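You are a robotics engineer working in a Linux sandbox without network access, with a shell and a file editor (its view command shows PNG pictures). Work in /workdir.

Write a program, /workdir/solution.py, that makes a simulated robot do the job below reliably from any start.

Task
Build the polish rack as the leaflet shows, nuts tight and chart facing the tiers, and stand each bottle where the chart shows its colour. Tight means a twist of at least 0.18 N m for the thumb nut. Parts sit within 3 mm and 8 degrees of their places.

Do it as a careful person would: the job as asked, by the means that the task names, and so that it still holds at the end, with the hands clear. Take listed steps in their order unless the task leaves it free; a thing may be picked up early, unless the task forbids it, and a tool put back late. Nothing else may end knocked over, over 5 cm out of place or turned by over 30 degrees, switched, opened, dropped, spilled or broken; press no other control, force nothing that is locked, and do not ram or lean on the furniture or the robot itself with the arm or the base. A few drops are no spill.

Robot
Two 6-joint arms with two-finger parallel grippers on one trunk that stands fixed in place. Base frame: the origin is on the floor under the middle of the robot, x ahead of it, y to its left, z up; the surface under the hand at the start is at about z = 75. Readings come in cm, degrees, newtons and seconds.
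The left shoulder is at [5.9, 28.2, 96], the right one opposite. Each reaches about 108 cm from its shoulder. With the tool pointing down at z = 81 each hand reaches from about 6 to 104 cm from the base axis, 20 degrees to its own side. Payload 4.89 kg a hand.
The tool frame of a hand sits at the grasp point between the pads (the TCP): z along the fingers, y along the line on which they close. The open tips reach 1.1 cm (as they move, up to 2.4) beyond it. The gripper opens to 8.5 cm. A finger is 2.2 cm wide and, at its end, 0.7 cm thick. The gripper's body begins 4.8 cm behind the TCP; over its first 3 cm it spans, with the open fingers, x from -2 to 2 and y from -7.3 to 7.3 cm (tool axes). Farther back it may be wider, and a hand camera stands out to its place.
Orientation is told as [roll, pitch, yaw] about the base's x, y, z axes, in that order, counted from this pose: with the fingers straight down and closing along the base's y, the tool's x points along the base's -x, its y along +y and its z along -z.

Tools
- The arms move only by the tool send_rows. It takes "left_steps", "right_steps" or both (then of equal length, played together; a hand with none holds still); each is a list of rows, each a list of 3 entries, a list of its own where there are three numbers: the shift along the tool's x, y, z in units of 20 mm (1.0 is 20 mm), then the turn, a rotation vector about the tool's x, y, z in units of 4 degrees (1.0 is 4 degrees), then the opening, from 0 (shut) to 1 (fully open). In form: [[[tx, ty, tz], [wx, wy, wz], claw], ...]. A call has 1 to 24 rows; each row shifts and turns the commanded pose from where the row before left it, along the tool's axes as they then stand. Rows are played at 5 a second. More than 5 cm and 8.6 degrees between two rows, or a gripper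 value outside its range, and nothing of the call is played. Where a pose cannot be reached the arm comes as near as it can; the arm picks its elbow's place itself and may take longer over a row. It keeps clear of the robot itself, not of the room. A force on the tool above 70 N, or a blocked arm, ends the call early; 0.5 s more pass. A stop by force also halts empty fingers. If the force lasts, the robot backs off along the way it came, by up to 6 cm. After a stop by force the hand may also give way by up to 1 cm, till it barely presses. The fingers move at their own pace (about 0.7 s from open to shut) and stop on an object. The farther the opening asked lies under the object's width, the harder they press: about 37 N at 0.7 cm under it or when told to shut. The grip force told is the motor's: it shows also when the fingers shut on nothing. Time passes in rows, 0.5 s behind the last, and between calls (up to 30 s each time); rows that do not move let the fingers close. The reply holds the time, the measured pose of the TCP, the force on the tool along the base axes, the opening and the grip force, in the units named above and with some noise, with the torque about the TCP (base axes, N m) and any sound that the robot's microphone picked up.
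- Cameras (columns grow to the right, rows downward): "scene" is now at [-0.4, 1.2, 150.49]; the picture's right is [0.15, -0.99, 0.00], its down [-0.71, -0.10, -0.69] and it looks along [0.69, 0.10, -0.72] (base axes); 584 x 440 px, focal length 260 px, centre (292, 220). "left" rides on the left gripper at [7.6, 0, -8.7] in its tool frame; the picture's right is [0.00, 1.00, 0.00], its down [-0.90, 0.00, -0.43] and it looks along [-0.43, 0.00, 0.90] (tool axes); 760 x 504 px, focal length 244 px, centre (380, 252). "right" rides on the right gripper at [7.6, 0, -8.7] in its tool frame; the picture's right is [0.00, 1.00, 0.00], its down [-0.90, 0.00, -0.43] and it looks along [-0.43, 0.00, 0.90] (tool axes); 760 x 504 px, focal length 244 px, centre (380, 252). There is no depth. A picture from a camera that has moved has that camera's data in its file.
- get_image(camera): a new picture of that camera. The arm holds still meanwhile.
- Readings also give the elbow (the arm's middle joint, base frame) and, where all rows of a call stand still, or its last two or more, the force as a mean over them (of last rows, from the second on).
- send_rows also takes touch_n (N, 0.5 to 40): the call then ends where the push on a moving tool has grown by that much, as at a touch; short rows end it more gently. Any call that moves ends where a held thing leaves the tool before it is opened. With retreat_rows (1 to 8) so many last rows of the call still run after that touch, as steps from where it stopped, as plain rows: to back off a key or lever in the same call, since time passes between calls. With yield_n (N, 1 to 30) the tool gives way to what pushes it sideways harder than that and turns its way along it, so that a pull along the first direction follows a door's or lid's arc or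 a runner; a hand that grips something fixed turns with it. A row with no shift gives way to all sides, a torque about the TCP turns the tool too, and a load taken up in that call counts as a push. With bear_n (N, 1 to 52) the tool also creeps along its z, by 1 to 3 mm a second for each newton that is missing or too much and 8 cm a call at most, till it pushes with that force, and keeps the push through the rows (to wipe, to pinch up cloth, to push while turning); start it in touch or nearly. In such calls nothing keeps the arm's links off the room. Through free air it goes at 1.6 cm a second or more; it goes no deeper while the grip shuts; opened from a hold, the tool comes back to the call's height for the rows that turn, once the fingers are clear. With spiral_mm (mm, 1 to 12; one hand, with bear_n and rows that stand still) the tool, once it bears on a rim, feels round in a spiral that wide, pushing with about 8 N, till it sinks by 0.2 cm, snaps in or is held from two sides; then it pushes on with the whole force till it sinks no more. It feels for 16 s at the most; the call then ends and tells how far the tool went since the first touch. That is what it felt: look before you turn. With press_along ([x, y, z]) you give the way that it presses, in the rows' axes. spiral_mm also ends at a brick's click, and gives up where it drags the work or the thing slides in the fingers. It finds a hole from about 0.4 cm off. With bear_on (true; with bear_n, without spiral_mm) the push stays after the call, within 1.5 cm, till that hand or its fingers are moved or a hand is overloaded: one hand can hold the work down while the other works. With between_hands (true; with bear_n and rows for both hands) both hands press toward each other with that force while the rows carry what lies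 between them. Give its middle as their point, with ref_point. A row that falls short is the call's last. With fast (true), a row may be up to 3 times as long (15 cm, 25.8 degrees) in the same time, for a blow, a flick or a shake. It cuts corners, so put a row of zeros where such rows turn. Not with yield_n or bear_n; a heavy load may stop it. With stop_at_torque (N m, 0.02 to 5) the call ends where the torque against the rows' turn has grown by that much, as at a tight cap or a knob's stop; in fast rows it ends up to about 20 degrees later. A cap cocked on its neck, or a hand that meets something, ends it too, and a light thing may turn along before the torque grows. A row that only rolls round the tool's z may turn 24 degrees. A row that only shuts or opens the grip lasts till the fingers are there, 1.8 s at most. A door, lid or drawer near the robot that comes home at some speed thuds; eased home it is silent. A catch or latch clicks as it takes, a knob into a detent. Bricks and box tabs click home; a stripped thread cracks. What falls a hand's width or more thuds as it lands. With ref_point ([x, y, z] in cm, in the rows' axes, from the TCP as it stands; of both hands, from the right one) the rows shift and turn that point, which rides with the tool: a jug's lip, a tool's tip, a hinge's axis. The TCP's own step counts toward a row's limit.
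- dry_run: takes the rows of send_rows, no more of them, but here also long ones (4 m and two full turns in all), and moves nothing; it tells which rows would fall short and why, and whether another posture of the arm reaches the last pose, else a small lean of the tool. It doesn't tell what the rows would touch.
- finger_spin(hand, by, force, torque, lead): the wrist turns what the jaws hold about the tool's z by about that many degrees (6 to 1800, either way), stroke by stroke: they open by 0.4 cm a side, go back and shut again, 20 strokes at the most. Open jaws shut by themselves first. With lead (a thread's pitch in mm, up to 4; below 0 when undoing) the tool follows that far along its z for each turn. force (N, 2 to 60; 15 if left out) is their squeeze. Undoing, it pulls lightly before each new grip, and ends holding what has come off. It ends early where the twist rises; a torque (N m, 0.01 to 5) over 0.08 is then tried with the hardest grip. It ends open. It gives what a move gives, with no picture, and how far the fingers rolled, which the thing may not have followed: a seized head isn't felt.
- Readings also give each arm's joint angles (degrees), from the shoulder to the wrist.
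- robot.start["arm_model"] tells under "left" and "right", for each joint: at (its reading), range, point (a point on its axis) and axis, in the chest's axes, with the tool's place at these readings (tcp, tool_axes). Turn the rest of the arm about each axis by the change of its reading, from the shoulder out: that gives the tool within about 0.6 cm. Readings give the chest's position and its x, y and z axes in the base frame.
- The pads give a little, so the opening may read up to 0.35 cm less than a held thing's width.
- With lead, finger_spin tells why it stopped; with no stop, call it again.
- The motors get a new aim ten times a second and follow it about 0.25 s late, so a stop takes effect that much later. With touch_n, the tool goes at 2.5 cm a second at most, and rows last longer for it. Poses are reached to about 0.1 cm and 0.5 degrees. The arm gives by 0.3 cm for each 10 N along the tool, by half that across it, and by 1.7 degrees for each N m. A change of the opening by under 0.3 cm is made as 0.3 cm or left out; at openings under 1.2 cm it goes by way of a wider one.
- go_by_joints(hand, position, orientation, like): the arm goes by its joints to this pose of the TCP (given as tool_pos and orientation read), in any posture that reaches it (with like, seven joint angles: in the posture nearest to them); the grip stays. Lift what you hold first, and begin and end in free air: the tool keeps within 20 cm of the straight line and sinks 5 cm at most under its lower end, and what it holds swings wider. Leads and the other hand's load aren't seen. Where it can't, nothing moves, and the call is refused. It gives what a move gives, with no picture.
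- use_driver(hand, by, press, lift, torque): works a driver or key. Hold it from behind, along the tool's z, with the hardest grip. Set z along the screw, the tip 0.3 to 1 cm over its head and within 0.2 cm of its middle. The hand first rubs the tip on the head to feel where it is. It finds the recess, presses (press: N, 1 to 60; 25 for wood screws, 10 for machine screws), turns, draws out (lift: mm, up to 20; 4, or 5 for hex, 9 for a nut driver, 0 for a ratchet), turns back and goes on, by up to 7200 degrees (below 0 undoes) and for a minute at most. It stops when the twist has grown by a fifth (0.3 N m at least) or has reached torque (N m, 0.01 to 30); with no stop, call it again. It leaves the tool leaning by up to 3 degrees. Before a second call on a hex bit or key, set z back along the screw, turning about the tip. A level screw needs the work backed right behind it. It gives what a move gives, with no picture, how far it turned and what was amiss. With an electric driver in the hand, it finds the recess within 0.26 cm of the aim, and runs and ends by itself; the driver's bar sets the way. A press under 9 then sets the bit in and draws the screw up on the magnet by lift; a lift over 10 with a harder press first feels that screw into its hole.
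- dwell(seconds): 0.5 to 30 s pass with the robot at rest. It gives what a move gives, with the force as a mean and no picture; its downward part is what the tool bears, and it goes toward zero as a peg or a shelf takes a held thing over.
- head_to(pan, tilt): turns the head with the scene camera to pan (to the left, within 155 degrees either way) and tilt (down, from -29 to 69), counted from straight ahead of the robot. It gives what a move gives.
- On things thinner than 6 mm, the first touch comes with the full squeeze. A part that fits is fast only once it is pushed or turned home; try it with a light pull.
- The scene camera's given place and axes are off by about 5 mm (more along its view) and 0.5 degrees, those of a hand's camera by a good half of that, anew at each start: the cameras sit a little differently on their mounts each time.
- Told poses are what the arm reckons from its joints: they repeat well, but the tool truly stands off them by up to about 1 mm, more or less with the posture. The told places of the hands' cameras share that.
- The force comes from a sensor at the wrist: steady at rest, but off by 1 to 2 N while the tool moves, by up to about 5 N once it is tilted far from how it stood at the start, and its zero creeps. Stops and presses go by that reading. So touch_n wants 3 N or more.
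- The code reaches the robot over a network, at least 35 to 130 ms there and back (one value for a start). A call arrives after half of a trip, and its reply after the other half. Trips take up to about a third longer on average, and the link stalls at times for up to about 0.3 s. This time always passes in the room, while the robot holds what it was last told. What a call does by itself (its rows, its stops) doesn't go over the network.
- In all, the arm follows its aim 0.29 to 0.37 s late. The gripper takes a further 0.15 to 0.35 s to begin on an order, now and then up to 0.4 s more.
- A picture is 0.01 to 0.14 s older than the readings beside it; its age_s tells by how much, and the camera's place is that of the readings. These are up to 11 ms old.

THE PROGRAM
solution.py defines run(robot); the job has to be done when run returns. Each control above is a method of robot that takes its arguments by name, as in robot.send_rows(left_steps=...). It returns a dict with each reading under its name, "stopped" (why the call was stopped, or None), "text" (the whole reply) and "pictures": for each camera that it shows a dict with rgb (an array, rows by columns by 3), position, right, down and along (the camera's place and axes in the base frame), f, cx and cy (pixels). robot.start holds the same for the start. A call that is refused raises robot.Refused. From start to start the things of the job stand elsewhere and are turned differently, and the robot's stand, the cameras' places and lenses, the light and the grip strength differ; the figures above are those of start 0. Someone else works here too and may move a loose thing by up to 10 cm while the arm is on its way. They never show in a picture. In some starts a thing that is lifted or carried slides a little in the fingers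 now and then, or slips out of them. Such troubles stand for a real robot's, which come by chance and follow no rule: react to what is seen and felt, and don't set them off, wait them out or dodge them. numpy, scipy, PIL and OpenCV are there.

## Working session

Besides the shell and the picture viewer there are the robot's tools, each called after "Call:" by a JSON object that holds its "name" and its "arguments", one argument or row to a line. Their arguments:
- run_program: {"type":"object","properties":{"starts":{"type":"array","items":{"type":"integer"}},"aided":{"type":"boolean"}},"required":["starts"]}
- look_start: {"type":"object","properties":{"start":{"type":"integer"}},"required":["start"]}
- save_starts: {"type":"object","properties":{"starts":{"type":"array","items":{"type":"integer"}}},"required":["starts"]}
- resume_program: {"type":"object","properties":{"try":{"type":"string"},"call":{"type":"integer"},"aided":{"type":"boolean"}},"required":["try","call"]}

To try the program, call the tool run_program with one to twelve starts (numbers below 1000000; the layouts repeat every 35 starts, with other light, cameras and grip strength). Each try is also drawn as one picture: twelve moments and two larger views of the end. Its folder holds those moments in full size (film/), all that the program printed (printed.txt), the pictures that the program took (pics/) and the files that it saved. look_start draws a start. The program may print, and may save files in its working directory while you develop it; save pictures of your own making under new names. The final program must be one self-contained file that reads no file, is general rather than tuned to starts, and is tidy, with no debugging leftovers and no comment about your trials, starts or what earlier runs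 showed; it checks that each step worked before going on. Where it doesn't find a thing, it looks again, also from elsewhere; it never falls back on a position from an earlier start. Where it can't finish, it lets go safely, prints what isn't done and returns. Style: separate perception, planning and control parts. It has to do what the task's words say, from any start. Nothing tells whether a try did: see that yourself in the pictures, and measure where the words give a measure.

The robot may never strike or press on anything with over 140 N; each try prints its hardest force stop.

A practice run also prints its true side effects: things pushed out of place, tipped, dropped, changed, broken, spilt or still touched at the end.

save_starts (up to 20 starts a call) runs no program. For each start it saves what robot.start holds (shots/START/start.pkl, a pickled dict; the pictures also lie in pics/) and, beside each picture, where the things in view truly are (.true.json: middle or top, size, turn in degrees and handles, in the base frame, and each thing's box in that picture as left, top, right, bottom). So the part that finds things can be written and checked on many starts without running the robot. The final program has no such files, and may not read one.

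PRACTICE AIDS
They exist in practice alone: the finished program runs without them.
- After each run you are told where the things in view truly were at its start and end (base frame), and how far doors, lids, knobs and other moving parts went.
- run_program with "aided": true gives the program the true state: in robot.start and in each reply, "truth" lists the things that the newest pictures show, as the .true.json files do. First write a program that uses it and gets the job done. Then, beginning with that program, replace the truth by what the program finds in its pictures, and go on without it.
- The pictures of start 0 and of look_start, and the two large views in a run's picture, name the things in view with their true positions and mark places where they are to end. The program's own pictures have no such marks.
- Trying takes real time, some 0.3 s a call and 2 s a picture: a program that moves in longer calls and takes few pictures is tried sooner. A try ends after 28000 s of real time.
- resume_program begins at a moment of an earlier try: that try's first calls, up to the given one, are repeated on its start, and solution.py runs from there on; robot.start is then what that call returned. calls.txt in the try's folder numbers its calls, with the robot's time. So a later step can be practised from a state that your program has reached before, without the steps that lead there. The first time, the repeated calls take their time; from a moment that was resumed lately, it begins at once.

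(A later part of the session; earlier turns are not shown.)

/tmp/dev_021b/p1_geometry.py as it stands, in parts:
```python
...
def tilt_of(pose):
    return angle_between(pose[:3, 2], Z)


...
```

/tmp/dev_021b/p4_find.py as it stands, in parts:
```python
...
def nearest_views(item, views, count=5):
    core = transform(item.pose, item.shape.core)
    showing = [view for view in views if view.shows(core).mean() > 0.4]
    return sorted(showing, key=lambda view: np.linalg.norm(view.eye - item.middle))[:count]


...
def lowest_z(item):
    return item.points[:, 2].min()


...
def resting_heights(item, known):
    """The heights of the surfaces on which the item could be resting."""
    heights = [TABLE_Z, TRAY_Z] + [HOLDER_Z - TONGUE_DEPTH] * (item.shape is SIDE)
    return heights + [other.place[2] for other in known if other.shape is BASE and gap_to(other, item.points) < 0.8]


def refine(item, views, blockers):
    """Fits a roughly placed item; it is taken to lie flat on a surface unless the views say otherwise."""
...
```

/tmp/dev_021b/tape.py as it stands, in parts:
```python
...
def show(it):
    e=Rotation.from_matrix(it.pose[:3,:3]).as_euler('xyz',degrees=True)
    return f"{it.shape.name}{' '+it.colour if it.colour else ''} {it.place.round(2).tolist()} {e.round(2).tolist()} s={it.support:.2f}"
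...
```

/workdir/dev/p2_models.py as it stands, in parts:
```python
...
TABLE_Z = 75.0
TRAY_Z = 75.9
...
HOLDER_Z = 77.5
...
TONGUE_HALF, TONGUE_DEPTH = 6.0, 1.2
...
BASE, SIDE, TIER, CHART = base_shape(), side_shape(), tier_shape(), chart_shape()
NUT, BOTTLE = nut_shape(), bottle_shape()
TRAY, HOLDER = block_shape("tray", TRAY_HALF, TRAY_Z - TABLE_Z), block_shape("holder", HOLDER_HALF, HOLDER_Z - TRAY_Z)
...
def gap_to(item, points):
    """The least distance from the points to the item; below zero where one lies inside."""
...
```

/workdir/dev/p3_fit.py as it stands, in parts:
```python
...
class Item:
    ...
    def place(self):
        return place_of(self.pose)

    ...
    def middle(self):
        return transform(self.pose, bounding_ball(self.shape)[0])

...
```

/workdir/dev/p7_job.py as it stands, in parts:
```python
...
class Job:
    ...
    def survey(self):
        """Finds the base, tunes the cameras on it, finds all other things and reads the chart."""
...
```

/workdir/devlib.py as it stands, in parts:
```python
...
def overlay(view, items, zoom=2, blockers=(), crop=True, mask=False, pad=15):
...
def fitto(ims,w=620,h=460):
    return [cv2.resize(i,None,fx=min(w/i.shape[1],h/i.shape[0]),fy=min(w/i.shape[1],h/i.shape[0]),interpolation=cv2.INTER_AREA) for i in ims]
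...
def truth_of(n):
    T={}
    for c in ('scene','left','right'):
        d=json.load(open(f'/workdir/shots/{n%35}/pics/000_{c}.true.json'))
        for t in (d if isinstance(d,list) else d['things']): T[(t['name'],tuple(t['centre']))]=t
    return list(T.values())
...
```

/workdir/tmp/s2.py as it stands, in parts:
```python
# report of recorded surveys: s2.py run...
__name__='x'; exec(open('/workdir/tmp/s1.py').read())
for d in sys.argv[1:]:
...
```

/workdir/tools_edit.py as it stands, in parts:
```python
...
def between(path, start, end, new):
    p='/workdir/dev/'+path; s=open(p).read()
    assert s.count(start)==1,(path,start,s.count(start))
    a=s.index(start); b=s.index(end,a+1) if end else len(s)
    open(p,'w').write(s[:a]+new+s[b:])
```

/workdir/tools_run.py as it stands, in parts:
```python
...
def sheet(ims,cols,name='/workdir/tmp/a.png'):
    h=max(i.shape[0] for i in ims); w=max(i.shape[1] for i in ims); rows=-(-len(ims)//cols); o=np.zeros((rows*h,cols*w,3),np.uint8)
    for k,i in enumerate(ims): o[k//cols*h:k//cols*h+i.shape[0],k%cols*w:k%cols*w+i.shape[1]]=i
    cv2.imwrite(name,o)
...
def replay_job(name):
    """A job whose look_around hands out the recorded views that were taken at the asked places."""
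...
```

```bash
cd /workdir && grep -m6 "purple" runs/021_start141/log.txt | cut -c1-200; cat > tmp/z3.py <<'E'
__name__='x'; exec(open('/workdir/tmp/s1.py').read())
j=replay_job('021_start141'); j.survey()
b=[i for i in j.scene.items if i.colour=='purple'][0]; print(show(b), lowest_z(b))
print([t for t in truth_of(1) if np.linalg.norm(b.middle-t['centre'])<2])
vs=nearest_views(b,j.views)
sheet(fitto([overlay(v,[b],3,j.scene.items,pad=25) for v in vs[:4]],400,400),4)
E
python3 tmp/z3.py
```

```text
    bottle purple [67.57, -7.49, 76.39] [-74.96, 0.35, -1.29] s=0.85
[32 49s]  plan bottle purple [67.57, -7.49, 76.39] [-74.96, 0.35, -1.29] s=0.85 ASIDE right c=0.6 w=1.6 ['yaw 89 lean 30 gap 0.6', 'yaw 2 lean 45 gap 2.0'] 
[36 84s]  confirm True bottle purple [67.58, -7.66, 76.28] [0.14, 75.76, 88.61] s=0.77 moved [0.07, -0.02, -0.2, 0.14, 0.8, -0.0] 
[338 725s] >attempt ===== purple bottle
[338 725s]  plan bottle purple [57.07, 21.3, 75.9] [0.0, 0.0, 2.0] s=0.77 left c=0.0 w=1.6 ['yaw -43 lean 12 gap 1.9', 'yaw 88 lean 12 gap 0.9'] 
[343 735s]  confirm True bottle purple [57.0, 21.22, 75.9] [-0.0, 0.0, -43.0] s=0.85 moved [0.0, -0.11, -0.0, -0.0, 0.0, -0.0] 
bottle purple [67.35, -7.57, 77.28] [-90.0, 0.42, -5.32] s=0.68 75.90006090683474
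[{'name': 'gel polish bottle', 'centre': [67.8, -4.1, 77.2], 'size': [2.8, 2.8, 7.2], 'yaw': 176.0, 'tilt': 75, 'foot_top_z': [74.7, 79.8], 'box': [484, 212, 537, 232]}]
```

View /workdir/tmp/a.png

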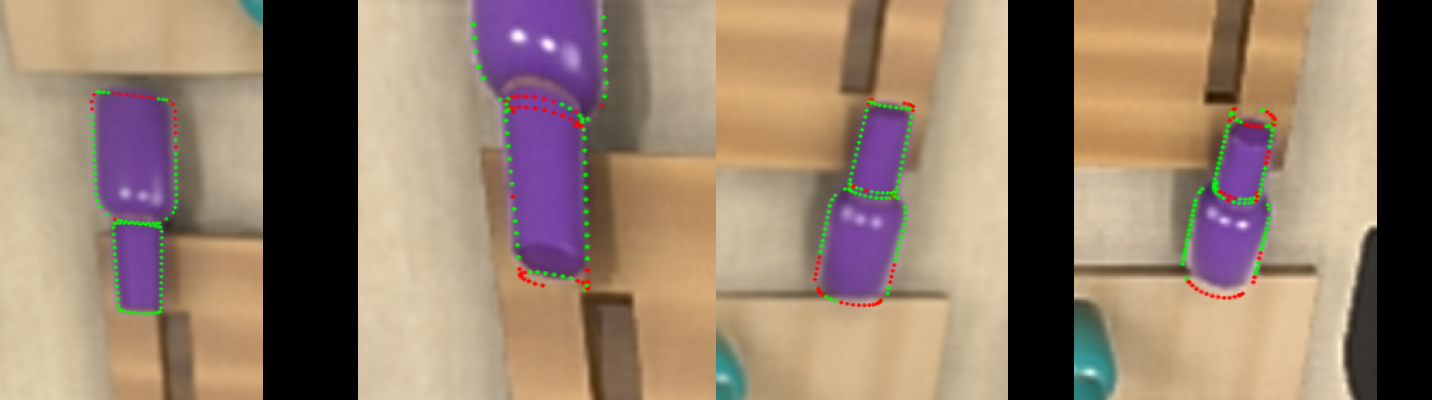

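```bash
cd /workdir && cat > tmp/z3.py <<'E'
__name__='x'; exec(open('/workdir/tmp/s1.py').read())
_fit=fit
def fit(items,views,fr,*a,**k):
    _fit(items,views,fr,*a,**k)
    if items[0].shape is BOTTLE and np.linalg.norm(items[0].middle-(67.8,-4.1,77.2))<2: print('  fit',round(tilt_of(items[0].pose),1),items[0].middle.round(2),round(items[0].support,2))
j=replay_job('021_start141'); j.survey()
E
python3 tmp/z3.py
```

```text
  fit 76.7 [67.69 -3.98 77.24] 0.77
  fit 90.0 [67.91 -4.13 76.38] 0.57
  fit 90.0 [67.69 -4.   77.28] 0.68
  fit 90.0 [67.57 -4.05 77.98] 0.62
  fit 105.2 [67.71 -4.71 76.79] 0.42
```

```bash
cd /workdir && cat > tmp/ed7.py <<'E'
exec(open('/workdir/tools_edit.py').read())
f='p4_find.py'
between(f,'def resting_heights(','def refine(','''def resting_heights(item, known):
    """The heights of the surfaces on which the item could be resting; a tray may be anywhere till both are known."""
    floors = [other for other in known if other.shape in (TRAY, BASE)]
    heights = {floor.place[2] for floor in floors if gap_to(floor, [(*item.middle[:2], floor.place[2])]) < 1.0}
    if sum(floor.shape is TRAY for floor in floors) < 2:
        heights.add(TRAY_Z)
    return [TABLE_Z, *heights] + [HOLDER_Z - TONGUE_DEPTH] * (item.shape is SIDE and tilt_of(item.pose) < 45)


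''')
E
python3 tmp/ed7.py; ./build.sh dev/elog.py dev/e11.py
```

```text
2784 solution.py
```

Call:
{"name": "run_program", "arguments": {
  "starts": [175,177,179,181,183,190,194,198],
  "aided": true
}}

```text
start 175: the program ran to its end; ended at 922 s after 445 calls; force stops 0; side effects: polish nut0 on the floor; picture: runs/022_start175/film.png
truly, at the start (base frame, cm): slotted rack base middle [62.8, 10.5, 75.8], turned -91.0 degrees; stepped side middle [67.0, 53.1, 84.4], turned -94.0 degrees; stepped side middle [66.7, 48.6, 84.4], turned -94.0 degrees; bottle tier middle [66.3, 42.7, 76.9], turned -5.0 degrees; bottle tier middle [65.8, 35.4, 76.9], turned -4.0 degrees; bottle tier middle [65.3, 28.1, 76.9], turned -3.0 degrees; gel polish bottle middle [57.9, -24.7, 79.5], turned -156.0 degrees; gel polish bottle middle [56.4, -7.5, 79.5], turned -132.0 degrees; gel polish bottle middle [71.6, -11.2, 79.5], turned -141.0 degrees; gel polish bottle middle [57.2, -18.5, 79.5], turned -172.0 degrees; gel polish bottle middle [69.5, -4.9, 79.5], turned -23.0 degrees; gel polish bottle middle [61.5, -12.7, 79.5], turned -98.0 degrees; gel polish bottle middle [52.4, -12.9, 79.5], turned 59.0 degrees; gel polish bottle middle [68.1, -18.9, 79.5], turned -74.0 degrees; gel polish bottle middle [61.5, -6.5, 79.5], turned -110.0 degrees; colour chart middle [61.5, -30.7, 81.1], turned 180.0 degrees
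truly, at the end (base frame, cm): slotted rack base middle [62.8, 10.5, 75.8], turned -91.0 degrees; stepped side middle [63.0, 18.8, 83.6], turned -91.0 degrees; stepped side middle [62.7, 2.2, 83.6], turned -91.0 degrees; bottle tier middle [66.1, 10.5, 85.6], turned 89.0 degrees; bottle tier middle [61.5, 10.5, 82.4], turned 89.0 degrees; bottle tier middle [56.8, 10.6, 79.2], turned 89.0 degrees; gel polish bottle middle [57.9, -24.7, 79.5], turned -156.0 degrees; gel polish bottle middle [56.4, -7.5, 79.5], turned -132.0 degrees; gel polish bottle middle [71.6, -11.2, 79.5], turned -141.0 degrees; gel polish bottle middle [57.2, -18.5, 79.5], turned -172.0 degrees; gel polish bottle middle [69.5, -4.9, 79.5], turned -23.0 degrees; gel polish bottle middle [61.5, -12.7, 79.5], turned -98.0 degrees; gel polish bottle middle [66.2, 15.0, 88.8], turned 57.0 degrees; gel polish bottle middle [66.0, 10.4, 88.8], turned -101.0 degrees; gel polish bottle middle [65.9, 5.9, 88.8], turned -110.0 degrees; colour chart middle [69.8, 10.4, 94.8], turned -90.0 degrees
nut trial the nut has been dropped
left side: the side has been dropped
left side: the side has slid in the fingers
top tier: the tier has been dropped
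top tier: the nut is not where it was
chart: the chart has been dropped
pink bottle: the pink bottle has been dropped
The rack is built and all bottles stand in their places.

start 177: the program ran to its end; ended at 958 s after 470 calls; force stops 0; side effects: none; picture: runs/022_start177/film.png
truly, at the start (base frame, cm): slotted rack base middle [69.5, 5.0, 75.8], turned -90.0 degrees; stepped side middle [63.7, 46.3, 84.4], turned -87.0 degrees; stepped side middle [63.9, 41.8, 84.4], turned -87.0 degrees; bottle tier middle [64.2, 35.9, 76.9], turned 2.0 degrees; bottle tier middle [64.6, 28.6, 76.9], turned 3.0 degrees; bottle tier middle [71.4, 21.3, 76.9], turned 178.0 degrees; gel polish bottle middle [56.8, -30.4, 79.5], turned -49.0 degrees; gel polish bottle middle [49.3, -13.9, 76.4], turned 72.0 degrees; gel polish bottle middle [73.1, -17.7, 79.5], turned -86.0 degrees; gel polish bottle middle [63.1, -23.9, 79.5], turned 78.0 degrees; gel polish bottle middle [71.8, -11.8, 79.5], turned -136.0 degrees; gel polish bottle middle [66.5, -17.7, 79.5], turned -98.0 degrees; gel polish bottle middle [59.9, -17.7, 79.5], turned -86.0 degrees; gel polish bottle middle [74.3, -25.2, 79.5], turned 119.0 degrees; gel polish bottle middle [65.1, -11.4, 79.5], turned 147.0 degrees; colour chart middle [66.5, -35.7, 81.1], turned 180.0 degrees
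truly, at the end (base frame, cm): slotted rack base middle [69.5, 5.0, 75.8], turned -90.0 degrees; stepped side middle [69.6, 13.3, 83.6], turned -90.0 degrees; stepped side middle [69.6, -3.3, 83.6], turned -90.0 degrees; bottle tier middle [72.8, 5.0, 85.6], turned 90.0 degrees; bottle tier middle [63.6, 5.0, 79.2], turned 90.0 degrees; bottle tier middle [68.2, 5.0, 82.4], turned 90.0 degrees; gel polish bottle middle [56.8, -30.4, 79.5], turned -49.0 degrees; gel polish bottle middle [49.3, -13.9, 76.4], turned 72.0 degrees; gel polish bottle middle [73.3, -17.8, 79.5], turned -88.0 degrees; gel polish bottle middle [58.8, -12.1, 79.5], turned 78.0 degrees; gel polish bottle middle [71.4, -11.6, 79.5], turned -141.0 degrees; gel polish bottle middle [62.9, -13.8, 77.2], turned -144.0 degrees; gel polish bottle middle [59.9, -17.7, 79.5], turned -86.0 degrees; gel polish bottle middle [67.8, -36.1, 79.5], turned 119.0 degrees; gel polish bottle middle [65.1, -11.4, 79.5], turned 147.0 degrees; colour chart middle [65.6, -17.2, 80.4], turned -129.0 degrees
nut trial the nut has been dropped
right side: the side has been dropped
bottom tier: the tier has been dropped
chart: the chart has been dropped
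chart: the black bottle is not where it was
chart: there is no way to take the chart
chart: there is no way to take the chart
chart: there is no way to take the chart
chart: the black bottle is not where it was
chart: there is no way to take the chart
chart: there is no way to take the chart
chart: there is no way to take the chart
chart: the chart is not where it was
chart: there is no way to take the chart
Stopped: the chart could not be put in its place.
Not done: chart, left nut, right nut, black bottle, pink bottle, purple bottle, blue bottle, teal bottle, green bottle, yellow bottle, orange bottle, red bottle

start 179: the program ran to its end; ended at 49 s after 32 calls; force stops 0; side effects: none; picture: runs/022_start179/film.png
truly, at the start (base frame, cm): slotted rack base middle [69.3, 5.0, 75.8], turned -91.0 degrees; stepped side middle [68.9, 48.3, 84.4], turned -101.0 degrees; stepped side middle [68.1, 43.9, 84.4], turned -101.0 degrees; bottle tier middle [67.0, 38.1, 76.9], turned -12.0 degrees; bottle tier middle [65.6, 31.0, 76.9], turned -11.0 degrees; bottle tier middle [57.0, 24.6, 76.9], turned 170.0 degrees; gel polish bottle middle [65.1, -25.1, 79.5], turned -11.0 degrees; gel polish bottle middle [59.2, -11.2, 79.5], turned -97.0 degrees; gel polish bottle middle [55.5, -17.0, 79.5], turned 47.0 degrees; gel polish bottle middle [66.5, -30.4, 79.5], turned -61.0 degrees; gel polish bottle middle [55.8, -24.8, 79.5], turned -58.0 degrees; gel polish bottle middle [65.9, -17.3, 79.5], turned -97.0 degrees; gel polish bottle middle [55.9, -30.7, 79.5], turned -21.0 degrees; gel polish bottle middle [73.5, -24.0, 79.5], turned -109.0 degrees; gel polish bottle middle [71.1, -16.0, 79.5], turned 99.0 degrees; colour chart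 middle [66.1, -35.3, 81.1], turned -179.0 degrees
truly, at the end (base frame, cm): slotted rack base middle [69.3, 5.0, 75.8], turned -91.0 degrees; stepped side middle [68.9, 48.3, 84.4], turned -101.0 degrees; stepped side middle [68.1, 43.9, 84.4], turned -101.0 degrees; bottle tier middle [67.0, 38.1, 76.9], turned -12.0 degrees; bottle tier middle [65.6, 31.0, 76.9], turned -11.0 degrees; bottle tier middle [57.0, 24.6, 76.9], turned 170.0 degrees; gel polish bottle middle [65.1, -25.1, 79.5], turned -11.0 degrees; gel polish bottle middle [59.2, -11.2, 79.5], turned -97.0 degrees; gel polish bottle middle [55.5, -17.0, 79.5], turned 47.0 degrees; gel polish bottle middle [66.5, -30.4, 79.5], turned -61.0 degrees; gel polish bottle middle [55.8, -24.8, 79.5], turned -58.0 degrees; gel polish bottle middle [65.9, -17.3, 79.5], turned -97.0 degrees; gel polish bottle middle [55.9, -30.7, 79.5], turned -21.0 degrees; gel polish bottle middle [73.5, -24.0, 79.5], turned -109.0 degrees; gel polish bottle middle [71.1, -16.0, 79.5], turned 99.0 degrees; colour chart middle [66.1, -35.3, 81.1], turned -179.0 degrees
Traceback (most recent call last):
  File "solution.py", line 2778, in run
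    try: _run(Rec())
         ~~~~^^^^^^^
  File "solution.py", line 2612, in run
    stage()
    ~~~~~^^
  File "solution.py", line 2737, in _work
    _nut_trial(job, rng)
    ~~~~~~~~~~^^^^^^^^^^
  File "solution.py", line 2724, in _nut_trial
    arm, transfer = job.plan(nut, [nut.pose], Limits())
    ^^^^^^^^^^^^^
TypeError: cannot unpack non-iterable NoneType object

start 181: the program ran to its end; ended at 842 s after 393 calls; force stops 0; side effects: none; picture: runs/022_start181/film.png
truly, at the start (base frame, cm): slotted rack base middle [64.8, 9.2, 75.8], turned -89.0 degrees; stepped side middle [64.8, 51.2, 84.4], turned -88.0 degrees; stepped side middle [64.9, 46.7, 84.4], turned -88.0 degrees; bottle tier middle [65.1, 40.8, 76.9], turned 1.0 degrees; bottle tier middle [61.9, 34.0, 76.9], turned 4.0 degrees; bottle tier middle [65.5, 26.2, 76.9], turned 3.0 degrees; gel polish bottle middle [61.5, -18.9, 79.5], turned -110.0 degrees; gel polish bottle middle [52.4, -5.2, 79.5], turned 97.0 degrees; gel polish bottle middle [70.9, -11.7, 79.5], turned 77.0 degrees; gel polish bottle middle [54.9, -18.9, 79.5], turned -74.0 degrees; gel polish bottle middle [70.1, -5.7, 79.5], turned -27.0 degrees; gel polish bottle middle [61.5, -12.7, 79.5], turned -98.0 degrees; gel polish bottle middle [51.8, -12.1, 79.5], turned 66.0 degrees; gel polish bottle middle [71.3, -19.9, 79.5], turned 130.0 degrees; gel polish bottle middle [61.5, -6.5, 79.5], turned -110.0 degrees; colour chart middle [61.5, -30.7, 81.1], turned 180.0 degrees
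truly, at the end (base frame, cm): slotted rack base middle [64.8, 9.2, 75.8], turned -89.0 degrees; stepped side middle [64.6, 17.4, 83.6], turned -89.0 degrees; stepped side middle [64.8, 0.9, 83.6], turned -89.0 degrees; bottle tier middle [68.0, 9.1, 85.6], turned -89.0 degrees; bottle tier middle [63.3, 9.1, 82.4], turned -89.0 degrees; bottle tier middle [58.8, 9.1, 79.2], turned -89.0 degrees; gel polish bottle middle [59.7, -30.8, 79.5], turned -110.0 degrees; gel polish bottle middle [52.4, -5.2, 79.5], turned 97.0 degrees; gel polish bottle middle [57.6, 27.2, 79.5], turned -146.0 degrees; gel polish bottle middle [54.9, -18.9, 79.5], turned -74.0 degrees; gel polish bottle middle [56.6, -9.6, 79.5], turned 33.0 degrees; gel polish bottle middle [68.2, 27.5, 79.5], turned -96.0 degrees; gel polish bottle middle [51.8, -12.1, 79.5], turned 66.0 degrees; gel polish bottle middle [60.3, 34.7, 79.5], turned -155.0 degrees; gel polish bottle middle [61.5, -6.5, 79.5], turned -110.0 degrees; colour chart middle [65.9, -18.2, 81.1], turned -148.0 degrees
nut trial the nut has been dropped
left side: the side has been dropped
bottom tier: the tier has been dropped
chart: the chart has been dropped
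chart: the pink bottle is not where it was
chart: the nut is not where it was
chart: the yellow bottle does not come to rest where it should
chart: the yellow bottle is not where it was
chart: the yellow bottle is not where it was
chart: there is no way to take the chart
Stopped: the chart could not be put in its place.
Not done: chart, left nut, right nut, black bottle, pink bottle, purple bottle, blue bottle, teal bottle, green bottle, yellow bottle, orange bottle, red bottle

start 183: the program ran to its end; ended at 879 s after 326 calls; force stops 0; side effects: none; picture: runs/022_start183/film.png
truly, at the start (base frame, cm): slotted rack base middle [73.6, -0.1, 75.8], turned -92.0 degrees; stepped side middle [74.1, 42.2, 84.4], turned -87.0 degrees; stepped side middle [74.4, 37.7, 84.4], turned -87.0 degrees; bottle tier middle [74.7, 31.8, 76.9], turned 2.0 degrees; bottle tier middle [75.0, 24.6, 76.9], turned 3.0 degrees; bottle tier middle [75.4, 17.3, 76.9], turned 4.0 degrees; gel polish bottle middle [71.5, -35.9, 79.5], turned 34.0 degrees; gel polish bottle middle [64.9, -16.5, 79.5], turned -98.0 degrees; gel polish bottle middle [78.1, -22.7, 79.5], turned -86.0 degrees; gel polish bottle middle [64.9, -28.9, 79.5], turned -74.0 degrees; gel polish bottle middle [81.2, -15.3, 79.5], turned -146.0 degrees; gel polish bottle middle [71.5, -22.7, 79.5], turned -98.0 degrees; gel polish bottle middle [66.7, -21.7, 79.5], turned 122.0 degrees; gel polish bottle middle [70.8, -29.0, 79.5], turned 61.0 degrees; gel polish bottle middle [71.5, -16.5, 79.5], turned -110.0 degrees; colour chart middle [71.5, -40.7, 81.1], turned 180.0 degrees
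truly, at the end (base frame, cm): slotted rack base middle [73.3, 0.0, 75.8], turned -92.0 degrees; stepped side middle [73.6, 8.3, 83.6], turned -92.0 degrees; stepped side middle [73.0, -8.3, 83.6], turned -92.0 degrees; bottle tier middle [75.1, 1.9, 83.4], turned 105.0 degrees; bottle tier middle [71.9, 0.0, 82.4], turned 88.0 degrees; bottle tier middle [67.3, 0.2, 79.2], turned 88.0 degrees; gel polish bottle middle [71.5, -35.9, 79.5], turned 34.0 degrees; gel polish bottle middle [64.9, -16.5, 79.5], turned -98.0 degrees; gel polish bottle middle [75.6, -20.1, 79.5], turned -86.0 degrees; gel polish bottle middle [64.9, -28.9, 79.5], turned -74.0 degrees; gel polish bottle middle [81.2, -20.4, 77.3], turned 179.0 degrees; gel polish bottle middle [71.5, -22.7, 79.5], turned -98.0 degrees; gel polish bottle middle [66.7, -21.7, 79.5], turned 122.0 degrees; gel polish bottle middle [70.8, -29.0, 79.5], turned 61.0 degrees; gel polish bottle middle [71.5, -16.5, 79.5], turned -110.0 degrees; colour chart middle [71.5, -40.7, 81.1], turned 180.0 degrees
nut trial the nut has been dropped
right side: the side has been dropped
right side: the side is not where it was
top tier: the tier has been dropped
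top tier: there is no way to take the tier
top tier: there is no way to take the tier
top tier: there is no way to take the tier
top tier: the teal bottle is not where it was
top tier: the tier is not where it was
top tier: the tier is not where it was
top tier: the tier is not where it was
top tier: there is no way to take the tier
top tier: the tier is not where it was
top tier: there is no way to take the tier
Stopped: the top tier could not be put in its place.
Not done: top tier, chart, left nut, right nut, black bottle, pink bottle, purple bottle, blue bottle, teal bottle, green bottle, yellow bottle, orange bottle, red bottle

start 190: the program ran to its end; ended at 938 s after 435 calls; force stops 0; side effects: none; picture: runs/022_start190/film.png
truly, at the start (base frame, cm): slotted rack base middle [54.5, 15.0, 75.8], turned -90.0 degrees; stepped side middle [49.2, 57.7, 84.4], turned -90.0 degrees; stepped side middle [49.2, 53.2, 84.4], turned -90.0 degrees; bottle tier middle [49.3, 47.3, 76.9], turned -1.0 degrees; bottle tier middle [49.3, 40.0, 76.9], turned 0.0 degrees; bottle tier middle [49.4, 32.7, 76.9], turned 1.0 degrees; gel polish bottle middle [51.5, -13.9, 79.5], turned -110.0 degrees; gel polish bottle middle [43.6, -2.1, 79.5], turned 45.0 degrees; gel polish bottle middle [58.1, -7.7, 79.5], turned -86.0 degrees; gel polish bottle middle [43.2, -15.3, 79.5], turned -130.0 degrees; gel polish bottle middle [56.8, -2.6, 79.5], turned 12.0 degrees; gel polish bottle middle [51.5, -7.7, 79.5], turned -98.0 degrees; gel polish bottle middle [43.3, -8.7, 79.5], turned 175.0 degrees; gel polish bottle middle [58.1, -13.9, 79.5], turned -74.0 degrees; gel polish bottle middle [51.5, -1.5, 79.5], turned -110.0 degrees; colour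 chart middle [51.5, -25.7, 81.1], turned 180.0 degrees
truly, at the end (base frame, cm): slotted rack base middle [54.5, 15.0, 75.8], turned -90.0 degrees; stepped side middle [54.6, 23.3, 83.6], turned -90.0 degrees; stepped side middle [54.6, 6.7, 83.6], turned -90.0 degrees; bottle tier middle [57.8, 15.0, 85.6], turned 90.0 degrees; bottle tier middle [53.2, 15.0, 82.4], turned 90.0 degrees; bottle tier middle [48.6, 15.0, 79.2], turned 90.0 degrees; gel polish bottle middle [51.4, -13.8, 79.5], turned -110.0 degrees; gel polish bottle middle [43.6, -2.1, 79.5], turned 45.0 degrees; gel polish bottle middle [58.1, -7.7, 79.5], turned -86.0 degrees; gel polish bottle middle [43.2, -15.3, 79.5], turned -130.0 degrees; gel polish bottle middle [45.4, -24.5, 79.5], turned 27.0 degrees; gel polish bottle middle [51.5, -7.7, 79.5], turned -98.0 degrees; gel polish bottle middle [43.3, -8.7, 79.5], turned 175.0 degrees; gel polish bottle middle [53.3, -16.3, 77.2], turned -67.0 degrees; gel polish bottle middle [51.5, -1.5, 79.5], turned -110.0 degrees; colour chart middle [60.3, -15.5, 78.1], turned -143.0 degrees
nut trial the nut has been dropped
right side: the side has been dropped
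bottom tier: the tier has been dropped
chart: the chart has been dropped
chart: there is no way to take the chart
chart: the pink bottle is not where it was
chart: the pink bottle is not where it was
chart: the chart is not where it was
chart: there is no way to take the chart
chart: the pink bottle is not where it was
chart: the pink bottle is not where it was
chart: the fingers did not shut on the pink bottle
chart: the pink bottle is not where it was
chart: the fingers met something on their way to the pink bottle
Stopped: the chart could not be put in its place.
Not done: chart, left nut, right nut, black bottle, pink bottle, purple bottle, blue bottle, teal bottle, green bottle, yellow bottle, orange bottle, red bottle

start 194: the program ran to its end; ended at 1495 s after 674 calls; force stops 0; side effects: polish nut0 on the floor; picture: runs/022_start194/film.png
truly, at the start (base frame, cm): slotted rack base middle [64.4, -5.9, 75.8], turned 10.0 degrees; stepped side middle [69.9, 37.1, 84.4], turned -96.0 degrees; stepped side middle [69.5, 32.6, 84.4], turned -96.0 degrees; bottle tier middle [68.8, 26.8, 76.9], turned -7.0 degrees; bottle tier middle [68.1, 19.5, 76.9], turned -6.0 degrees; bottle tier middle [59.3, 10.3, 76.9], turned 168.0 degrees; gel polish bottle middle [67.6, -33.5, 79.5], turned 147.0 degrees; gel polish bottle middle [57.3, -20.3, 79.5], turned -7.0 degrees; gel polish bottle middle [73.1, -27.7, 79.5], turned -86.0 degrees; gel polish bottle middle [59.1, -32.8, 79.5], turned -160.0 degrees; gel polish bottle middle [73.1, -19.6, 79.5], turned 4.0 degrees; gel polish bottle middle [66.5, -27.7, 79.5], turned -98.0 degrees; gel polish bottle middle [56.1, -27.6, 79.5], turned -141.0 degrees; gel polish bottle middle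 [75.1, -38.1, 79.5], turned -25.0 degrees; gel polish bottle middle [66.5, -21.5, 79.5], turned -110.0 degrees; colour chart middle [66.5, -45.7, 81.1], turned 180.0 degrees
truly, at the end (base frame, cm): slotted rack base middle [64.4, -6.0, 75.8], turned 10.0 degrees; stepped side middle [56.2, -7.4, 83.6], turned 10.0 degrees; stepped side middle [72.6, -4.6, 83.6], turned 10.0 degrees; bottle tier middle [63.9, -2.8, 85.6], turned 9.0 degrees; bottle tier middle [64.6, -7.4, 82.4], turned 9.0 degrees; bottle tier middle [65.4, -12.0, 79.2], turned -170.0 degrees; gel polish bottle middle [67.6, -33.5, 79.5], turned 147.0 degrees; gel polish bottle middle [56.8, -20.3, 79.6], turned -7.0 degrees; gel polish bottle middle [64.9, -46.1, 79.5], turned -84.0 degrees; gel polish bottle middle [59.1, -32.8, 79.5], turned -160.0 degrees; gel polish bottle middle [73.2, -24.8, 79.5], turned 6.0 degrees; gel polish bottle middle [66.5, -27.7, 79.5], turned -98.0 degrees; gel polish bottle middle [56.1, -27.6, 79.5], turned -141.0 degrees; gel polish bottle middle [58.8, -41.7, 79.5], turned -24.0 degrees; gel polish bottle middle [66.5, -21.5, 79.5], turned -110.0 degrees; colour chart middle [57.6, -21.2, 83.0], turned -71.0 degrees
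nut trial the nut has been dropped
left side: the side has been dropped
left side: the nut is not where it was
left side: the nut is not where it was
top tier: the tier has been dropped
top tier: the nut is not where it was
chart: the chart has been dropped
chart: the chart is not where it was
chart: there is no way to take the chart
chart: there is no way to take the chart
chart: there is no way to take the chart
chart: there is no way to take the chart
chart: there is no way to take the chart
chart: there is no way to take the chart
Stopped: the chart could not be put in its place.
Not done: chart, left nut, right nut, black bottle, pink bottle, purple bottle, blue bottle, teal bottle, green bottle, yellow bottle, orange bottle, red bottle

start 198: the program ran to its end; ended at 817 s after 390 calls; force stops 0; side effects: none; picture: runs/022_start198/film.png
truly, at the start (base frame, cm): slotted rack base middle [64.5, 0.0, 75.8], turned -90.0 degrees; stepped side middle [67.2, 42.6, 84.4], turned -101.0 degrees; stepped side middle [66.3, 38.2, 84.4], turned -101.0 degrees; bottle tier middle [65.2, 32.4, 76.9], turned -12.0 degrees; bottle tier middle [63.8, 25.2, 76.9], turned -11.0 degrees; bottle tier middle [62.3, 18.1, 76.9], turned -10.0 degrees; gel polish bottle middle [70.1, -36.1, 79.5], turned 60.0 degrees; gel polish bottle middle [52.8, -15.9, 79.5], turned -30.0 degrees; gel polish bottle middle [68.1, -22.7, 79.5], turned -86.0 degrees; gel polish bottle middle [54.9, -28.9, 79.5], turned -74.0 degrees; gel polish bottle middle [70.3, -18.2, 79.5], turned -90.0 degrees; gel polish bottle middle [61.5, -22.7, 79.5], turned -98.0 degrees; gel polish bottle middle [54.9, -22.7, 79.5], turned -86.0 degrees; gel polish bottle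 middle [68.1, -28.9, 79.5], turned -74.0 degrees; gel polish bottle middle [63.1, -18.0, 79.5], turned -67.0 degrees; colour chart middle [61.5, -40.7, 81.1], turned 180.0 degrees
truly, at the end (base frame, cm): slotted rack base middle [64.5, 0.0, 75.8], turned -90.0 degrees; stepped side middle [64.5, 8.3, 83.6], turned -90.0 degrees; stepped side middle [64.5, -8.3, 83.6], turned -90.0 degrees; bottle tier middle [67.7, 0.0, 85.6], turned -90.0 degrees; bottle tier middle [63.2, 0.0, 82.4], turned 90.0 degrees; bottle tier middle [58.5, 0.0, 79.2], turned 90.0 degrees; gel polish bottle middle [70.1, -36.1, 79.5], turned 60.0 degrees; gel polish bottle middle [58.1, -33.5, 79.5], turned -30.0 degrees; gel polish bottle middle [65.7, -41.1, 79.5], turned -95.0 degrees; gel polish bottle middle [54.9, -28.9, 79.5], turned -74.0 degrees; gel polish bottle middle [65.6, -33.5, 79.5], turned -122.0 degrees; gel polish bottle middle [53.6, -38.1, 79.5], turned -97.0 degrees; gel polish bottle middle [55.6, 19.6, 79.5], turned -81.0 degrees; gel polish bottle middle [64.6, 18.0, 79.5], turned -69.0 degrees; gel polish bottle middle [58.1, -40.9, 79.5], turned -67.0 degrees; colour chart middle [62.8, -15.3, 77.2], turned -119.0 degrees
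nut trial the nut has been dropped
right side: the side has been dropped
right side: the side is not where it was
middle tier: the tier has been dropped
chart: the chart has been dropped
chart: the yellow bottle is not where it was
chart: there is no way to take the chart
chart: there is no way to take the chart
chart: there is no way to take the chart
chart: there is no way to take the chart
Stopped: the chart could not be put in its place.
Not done: chart, left nut, right nut, black bottle, pink bottle, purple bottle, blue bottle, teal bottle, green bottle, yellow bottle, orange bottle, red bottle
```

```bash
cd /workdir && ls && ls runs | tail -30 && wc -l dev/*.py && cat build.sh
```

```text
__pycache__
build.sh
dev
devlib.py
pics
runs
shots
solution.py
start0
tmp
tools_ba.py
tools_edit.py
tools_mont.py
tools_run.py
tools_v.py
020_start119
020_start120
020_start122
020_start126
020_start127
020_start131
020_start132
020_start135
020_start136
020_start138
021_start141
021_start142
021_start143
021_start151
021_start152
021_start153
021_start158
021_start165
021_start167
021_start168
021_start169
021_start172
022_start175
022_start177
022_start179
022_start181
022_start183
022_start190
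022_start194
022_start198
     1 dev/armmodel.py
    25 dev/e1.py
     8 dev/e10.py
    69 dev/e11.py
    27 dev/e2.py
    25 dev/e3.py
    66 dev/e4.py
    55 dev/e5.py
    29 dev/e6.py
    36 dev/e7.py
    14 dev/e8.py
    28 dev/e9.py
    16 dev/ecommon.py
    63 dev/elog.py
    48 dev/lib0.py
   120 dev/p1_geometry.py
   342 dev/p2_models.py
   303 dev/p3_fit.py
   665 dev/p4_find.py
   383 dev/p5_planning.py
   290 dev/p6_control.py
   513 dev/p7_job.py
    36 dev/tape.py
  3162 total
#!/bin/bash
# usage: build.sh [extra dev files...]   (none: the final program)
cd /workdir
if [ $# -eq 0 ]; then cat dev/p[0-9]*.py > solution.py; else cat dev/p[0-9]*.py "$@" dev/tape.py > solution.py; fi
python3 -m py_compile solution.py && wc -l solution.py
```

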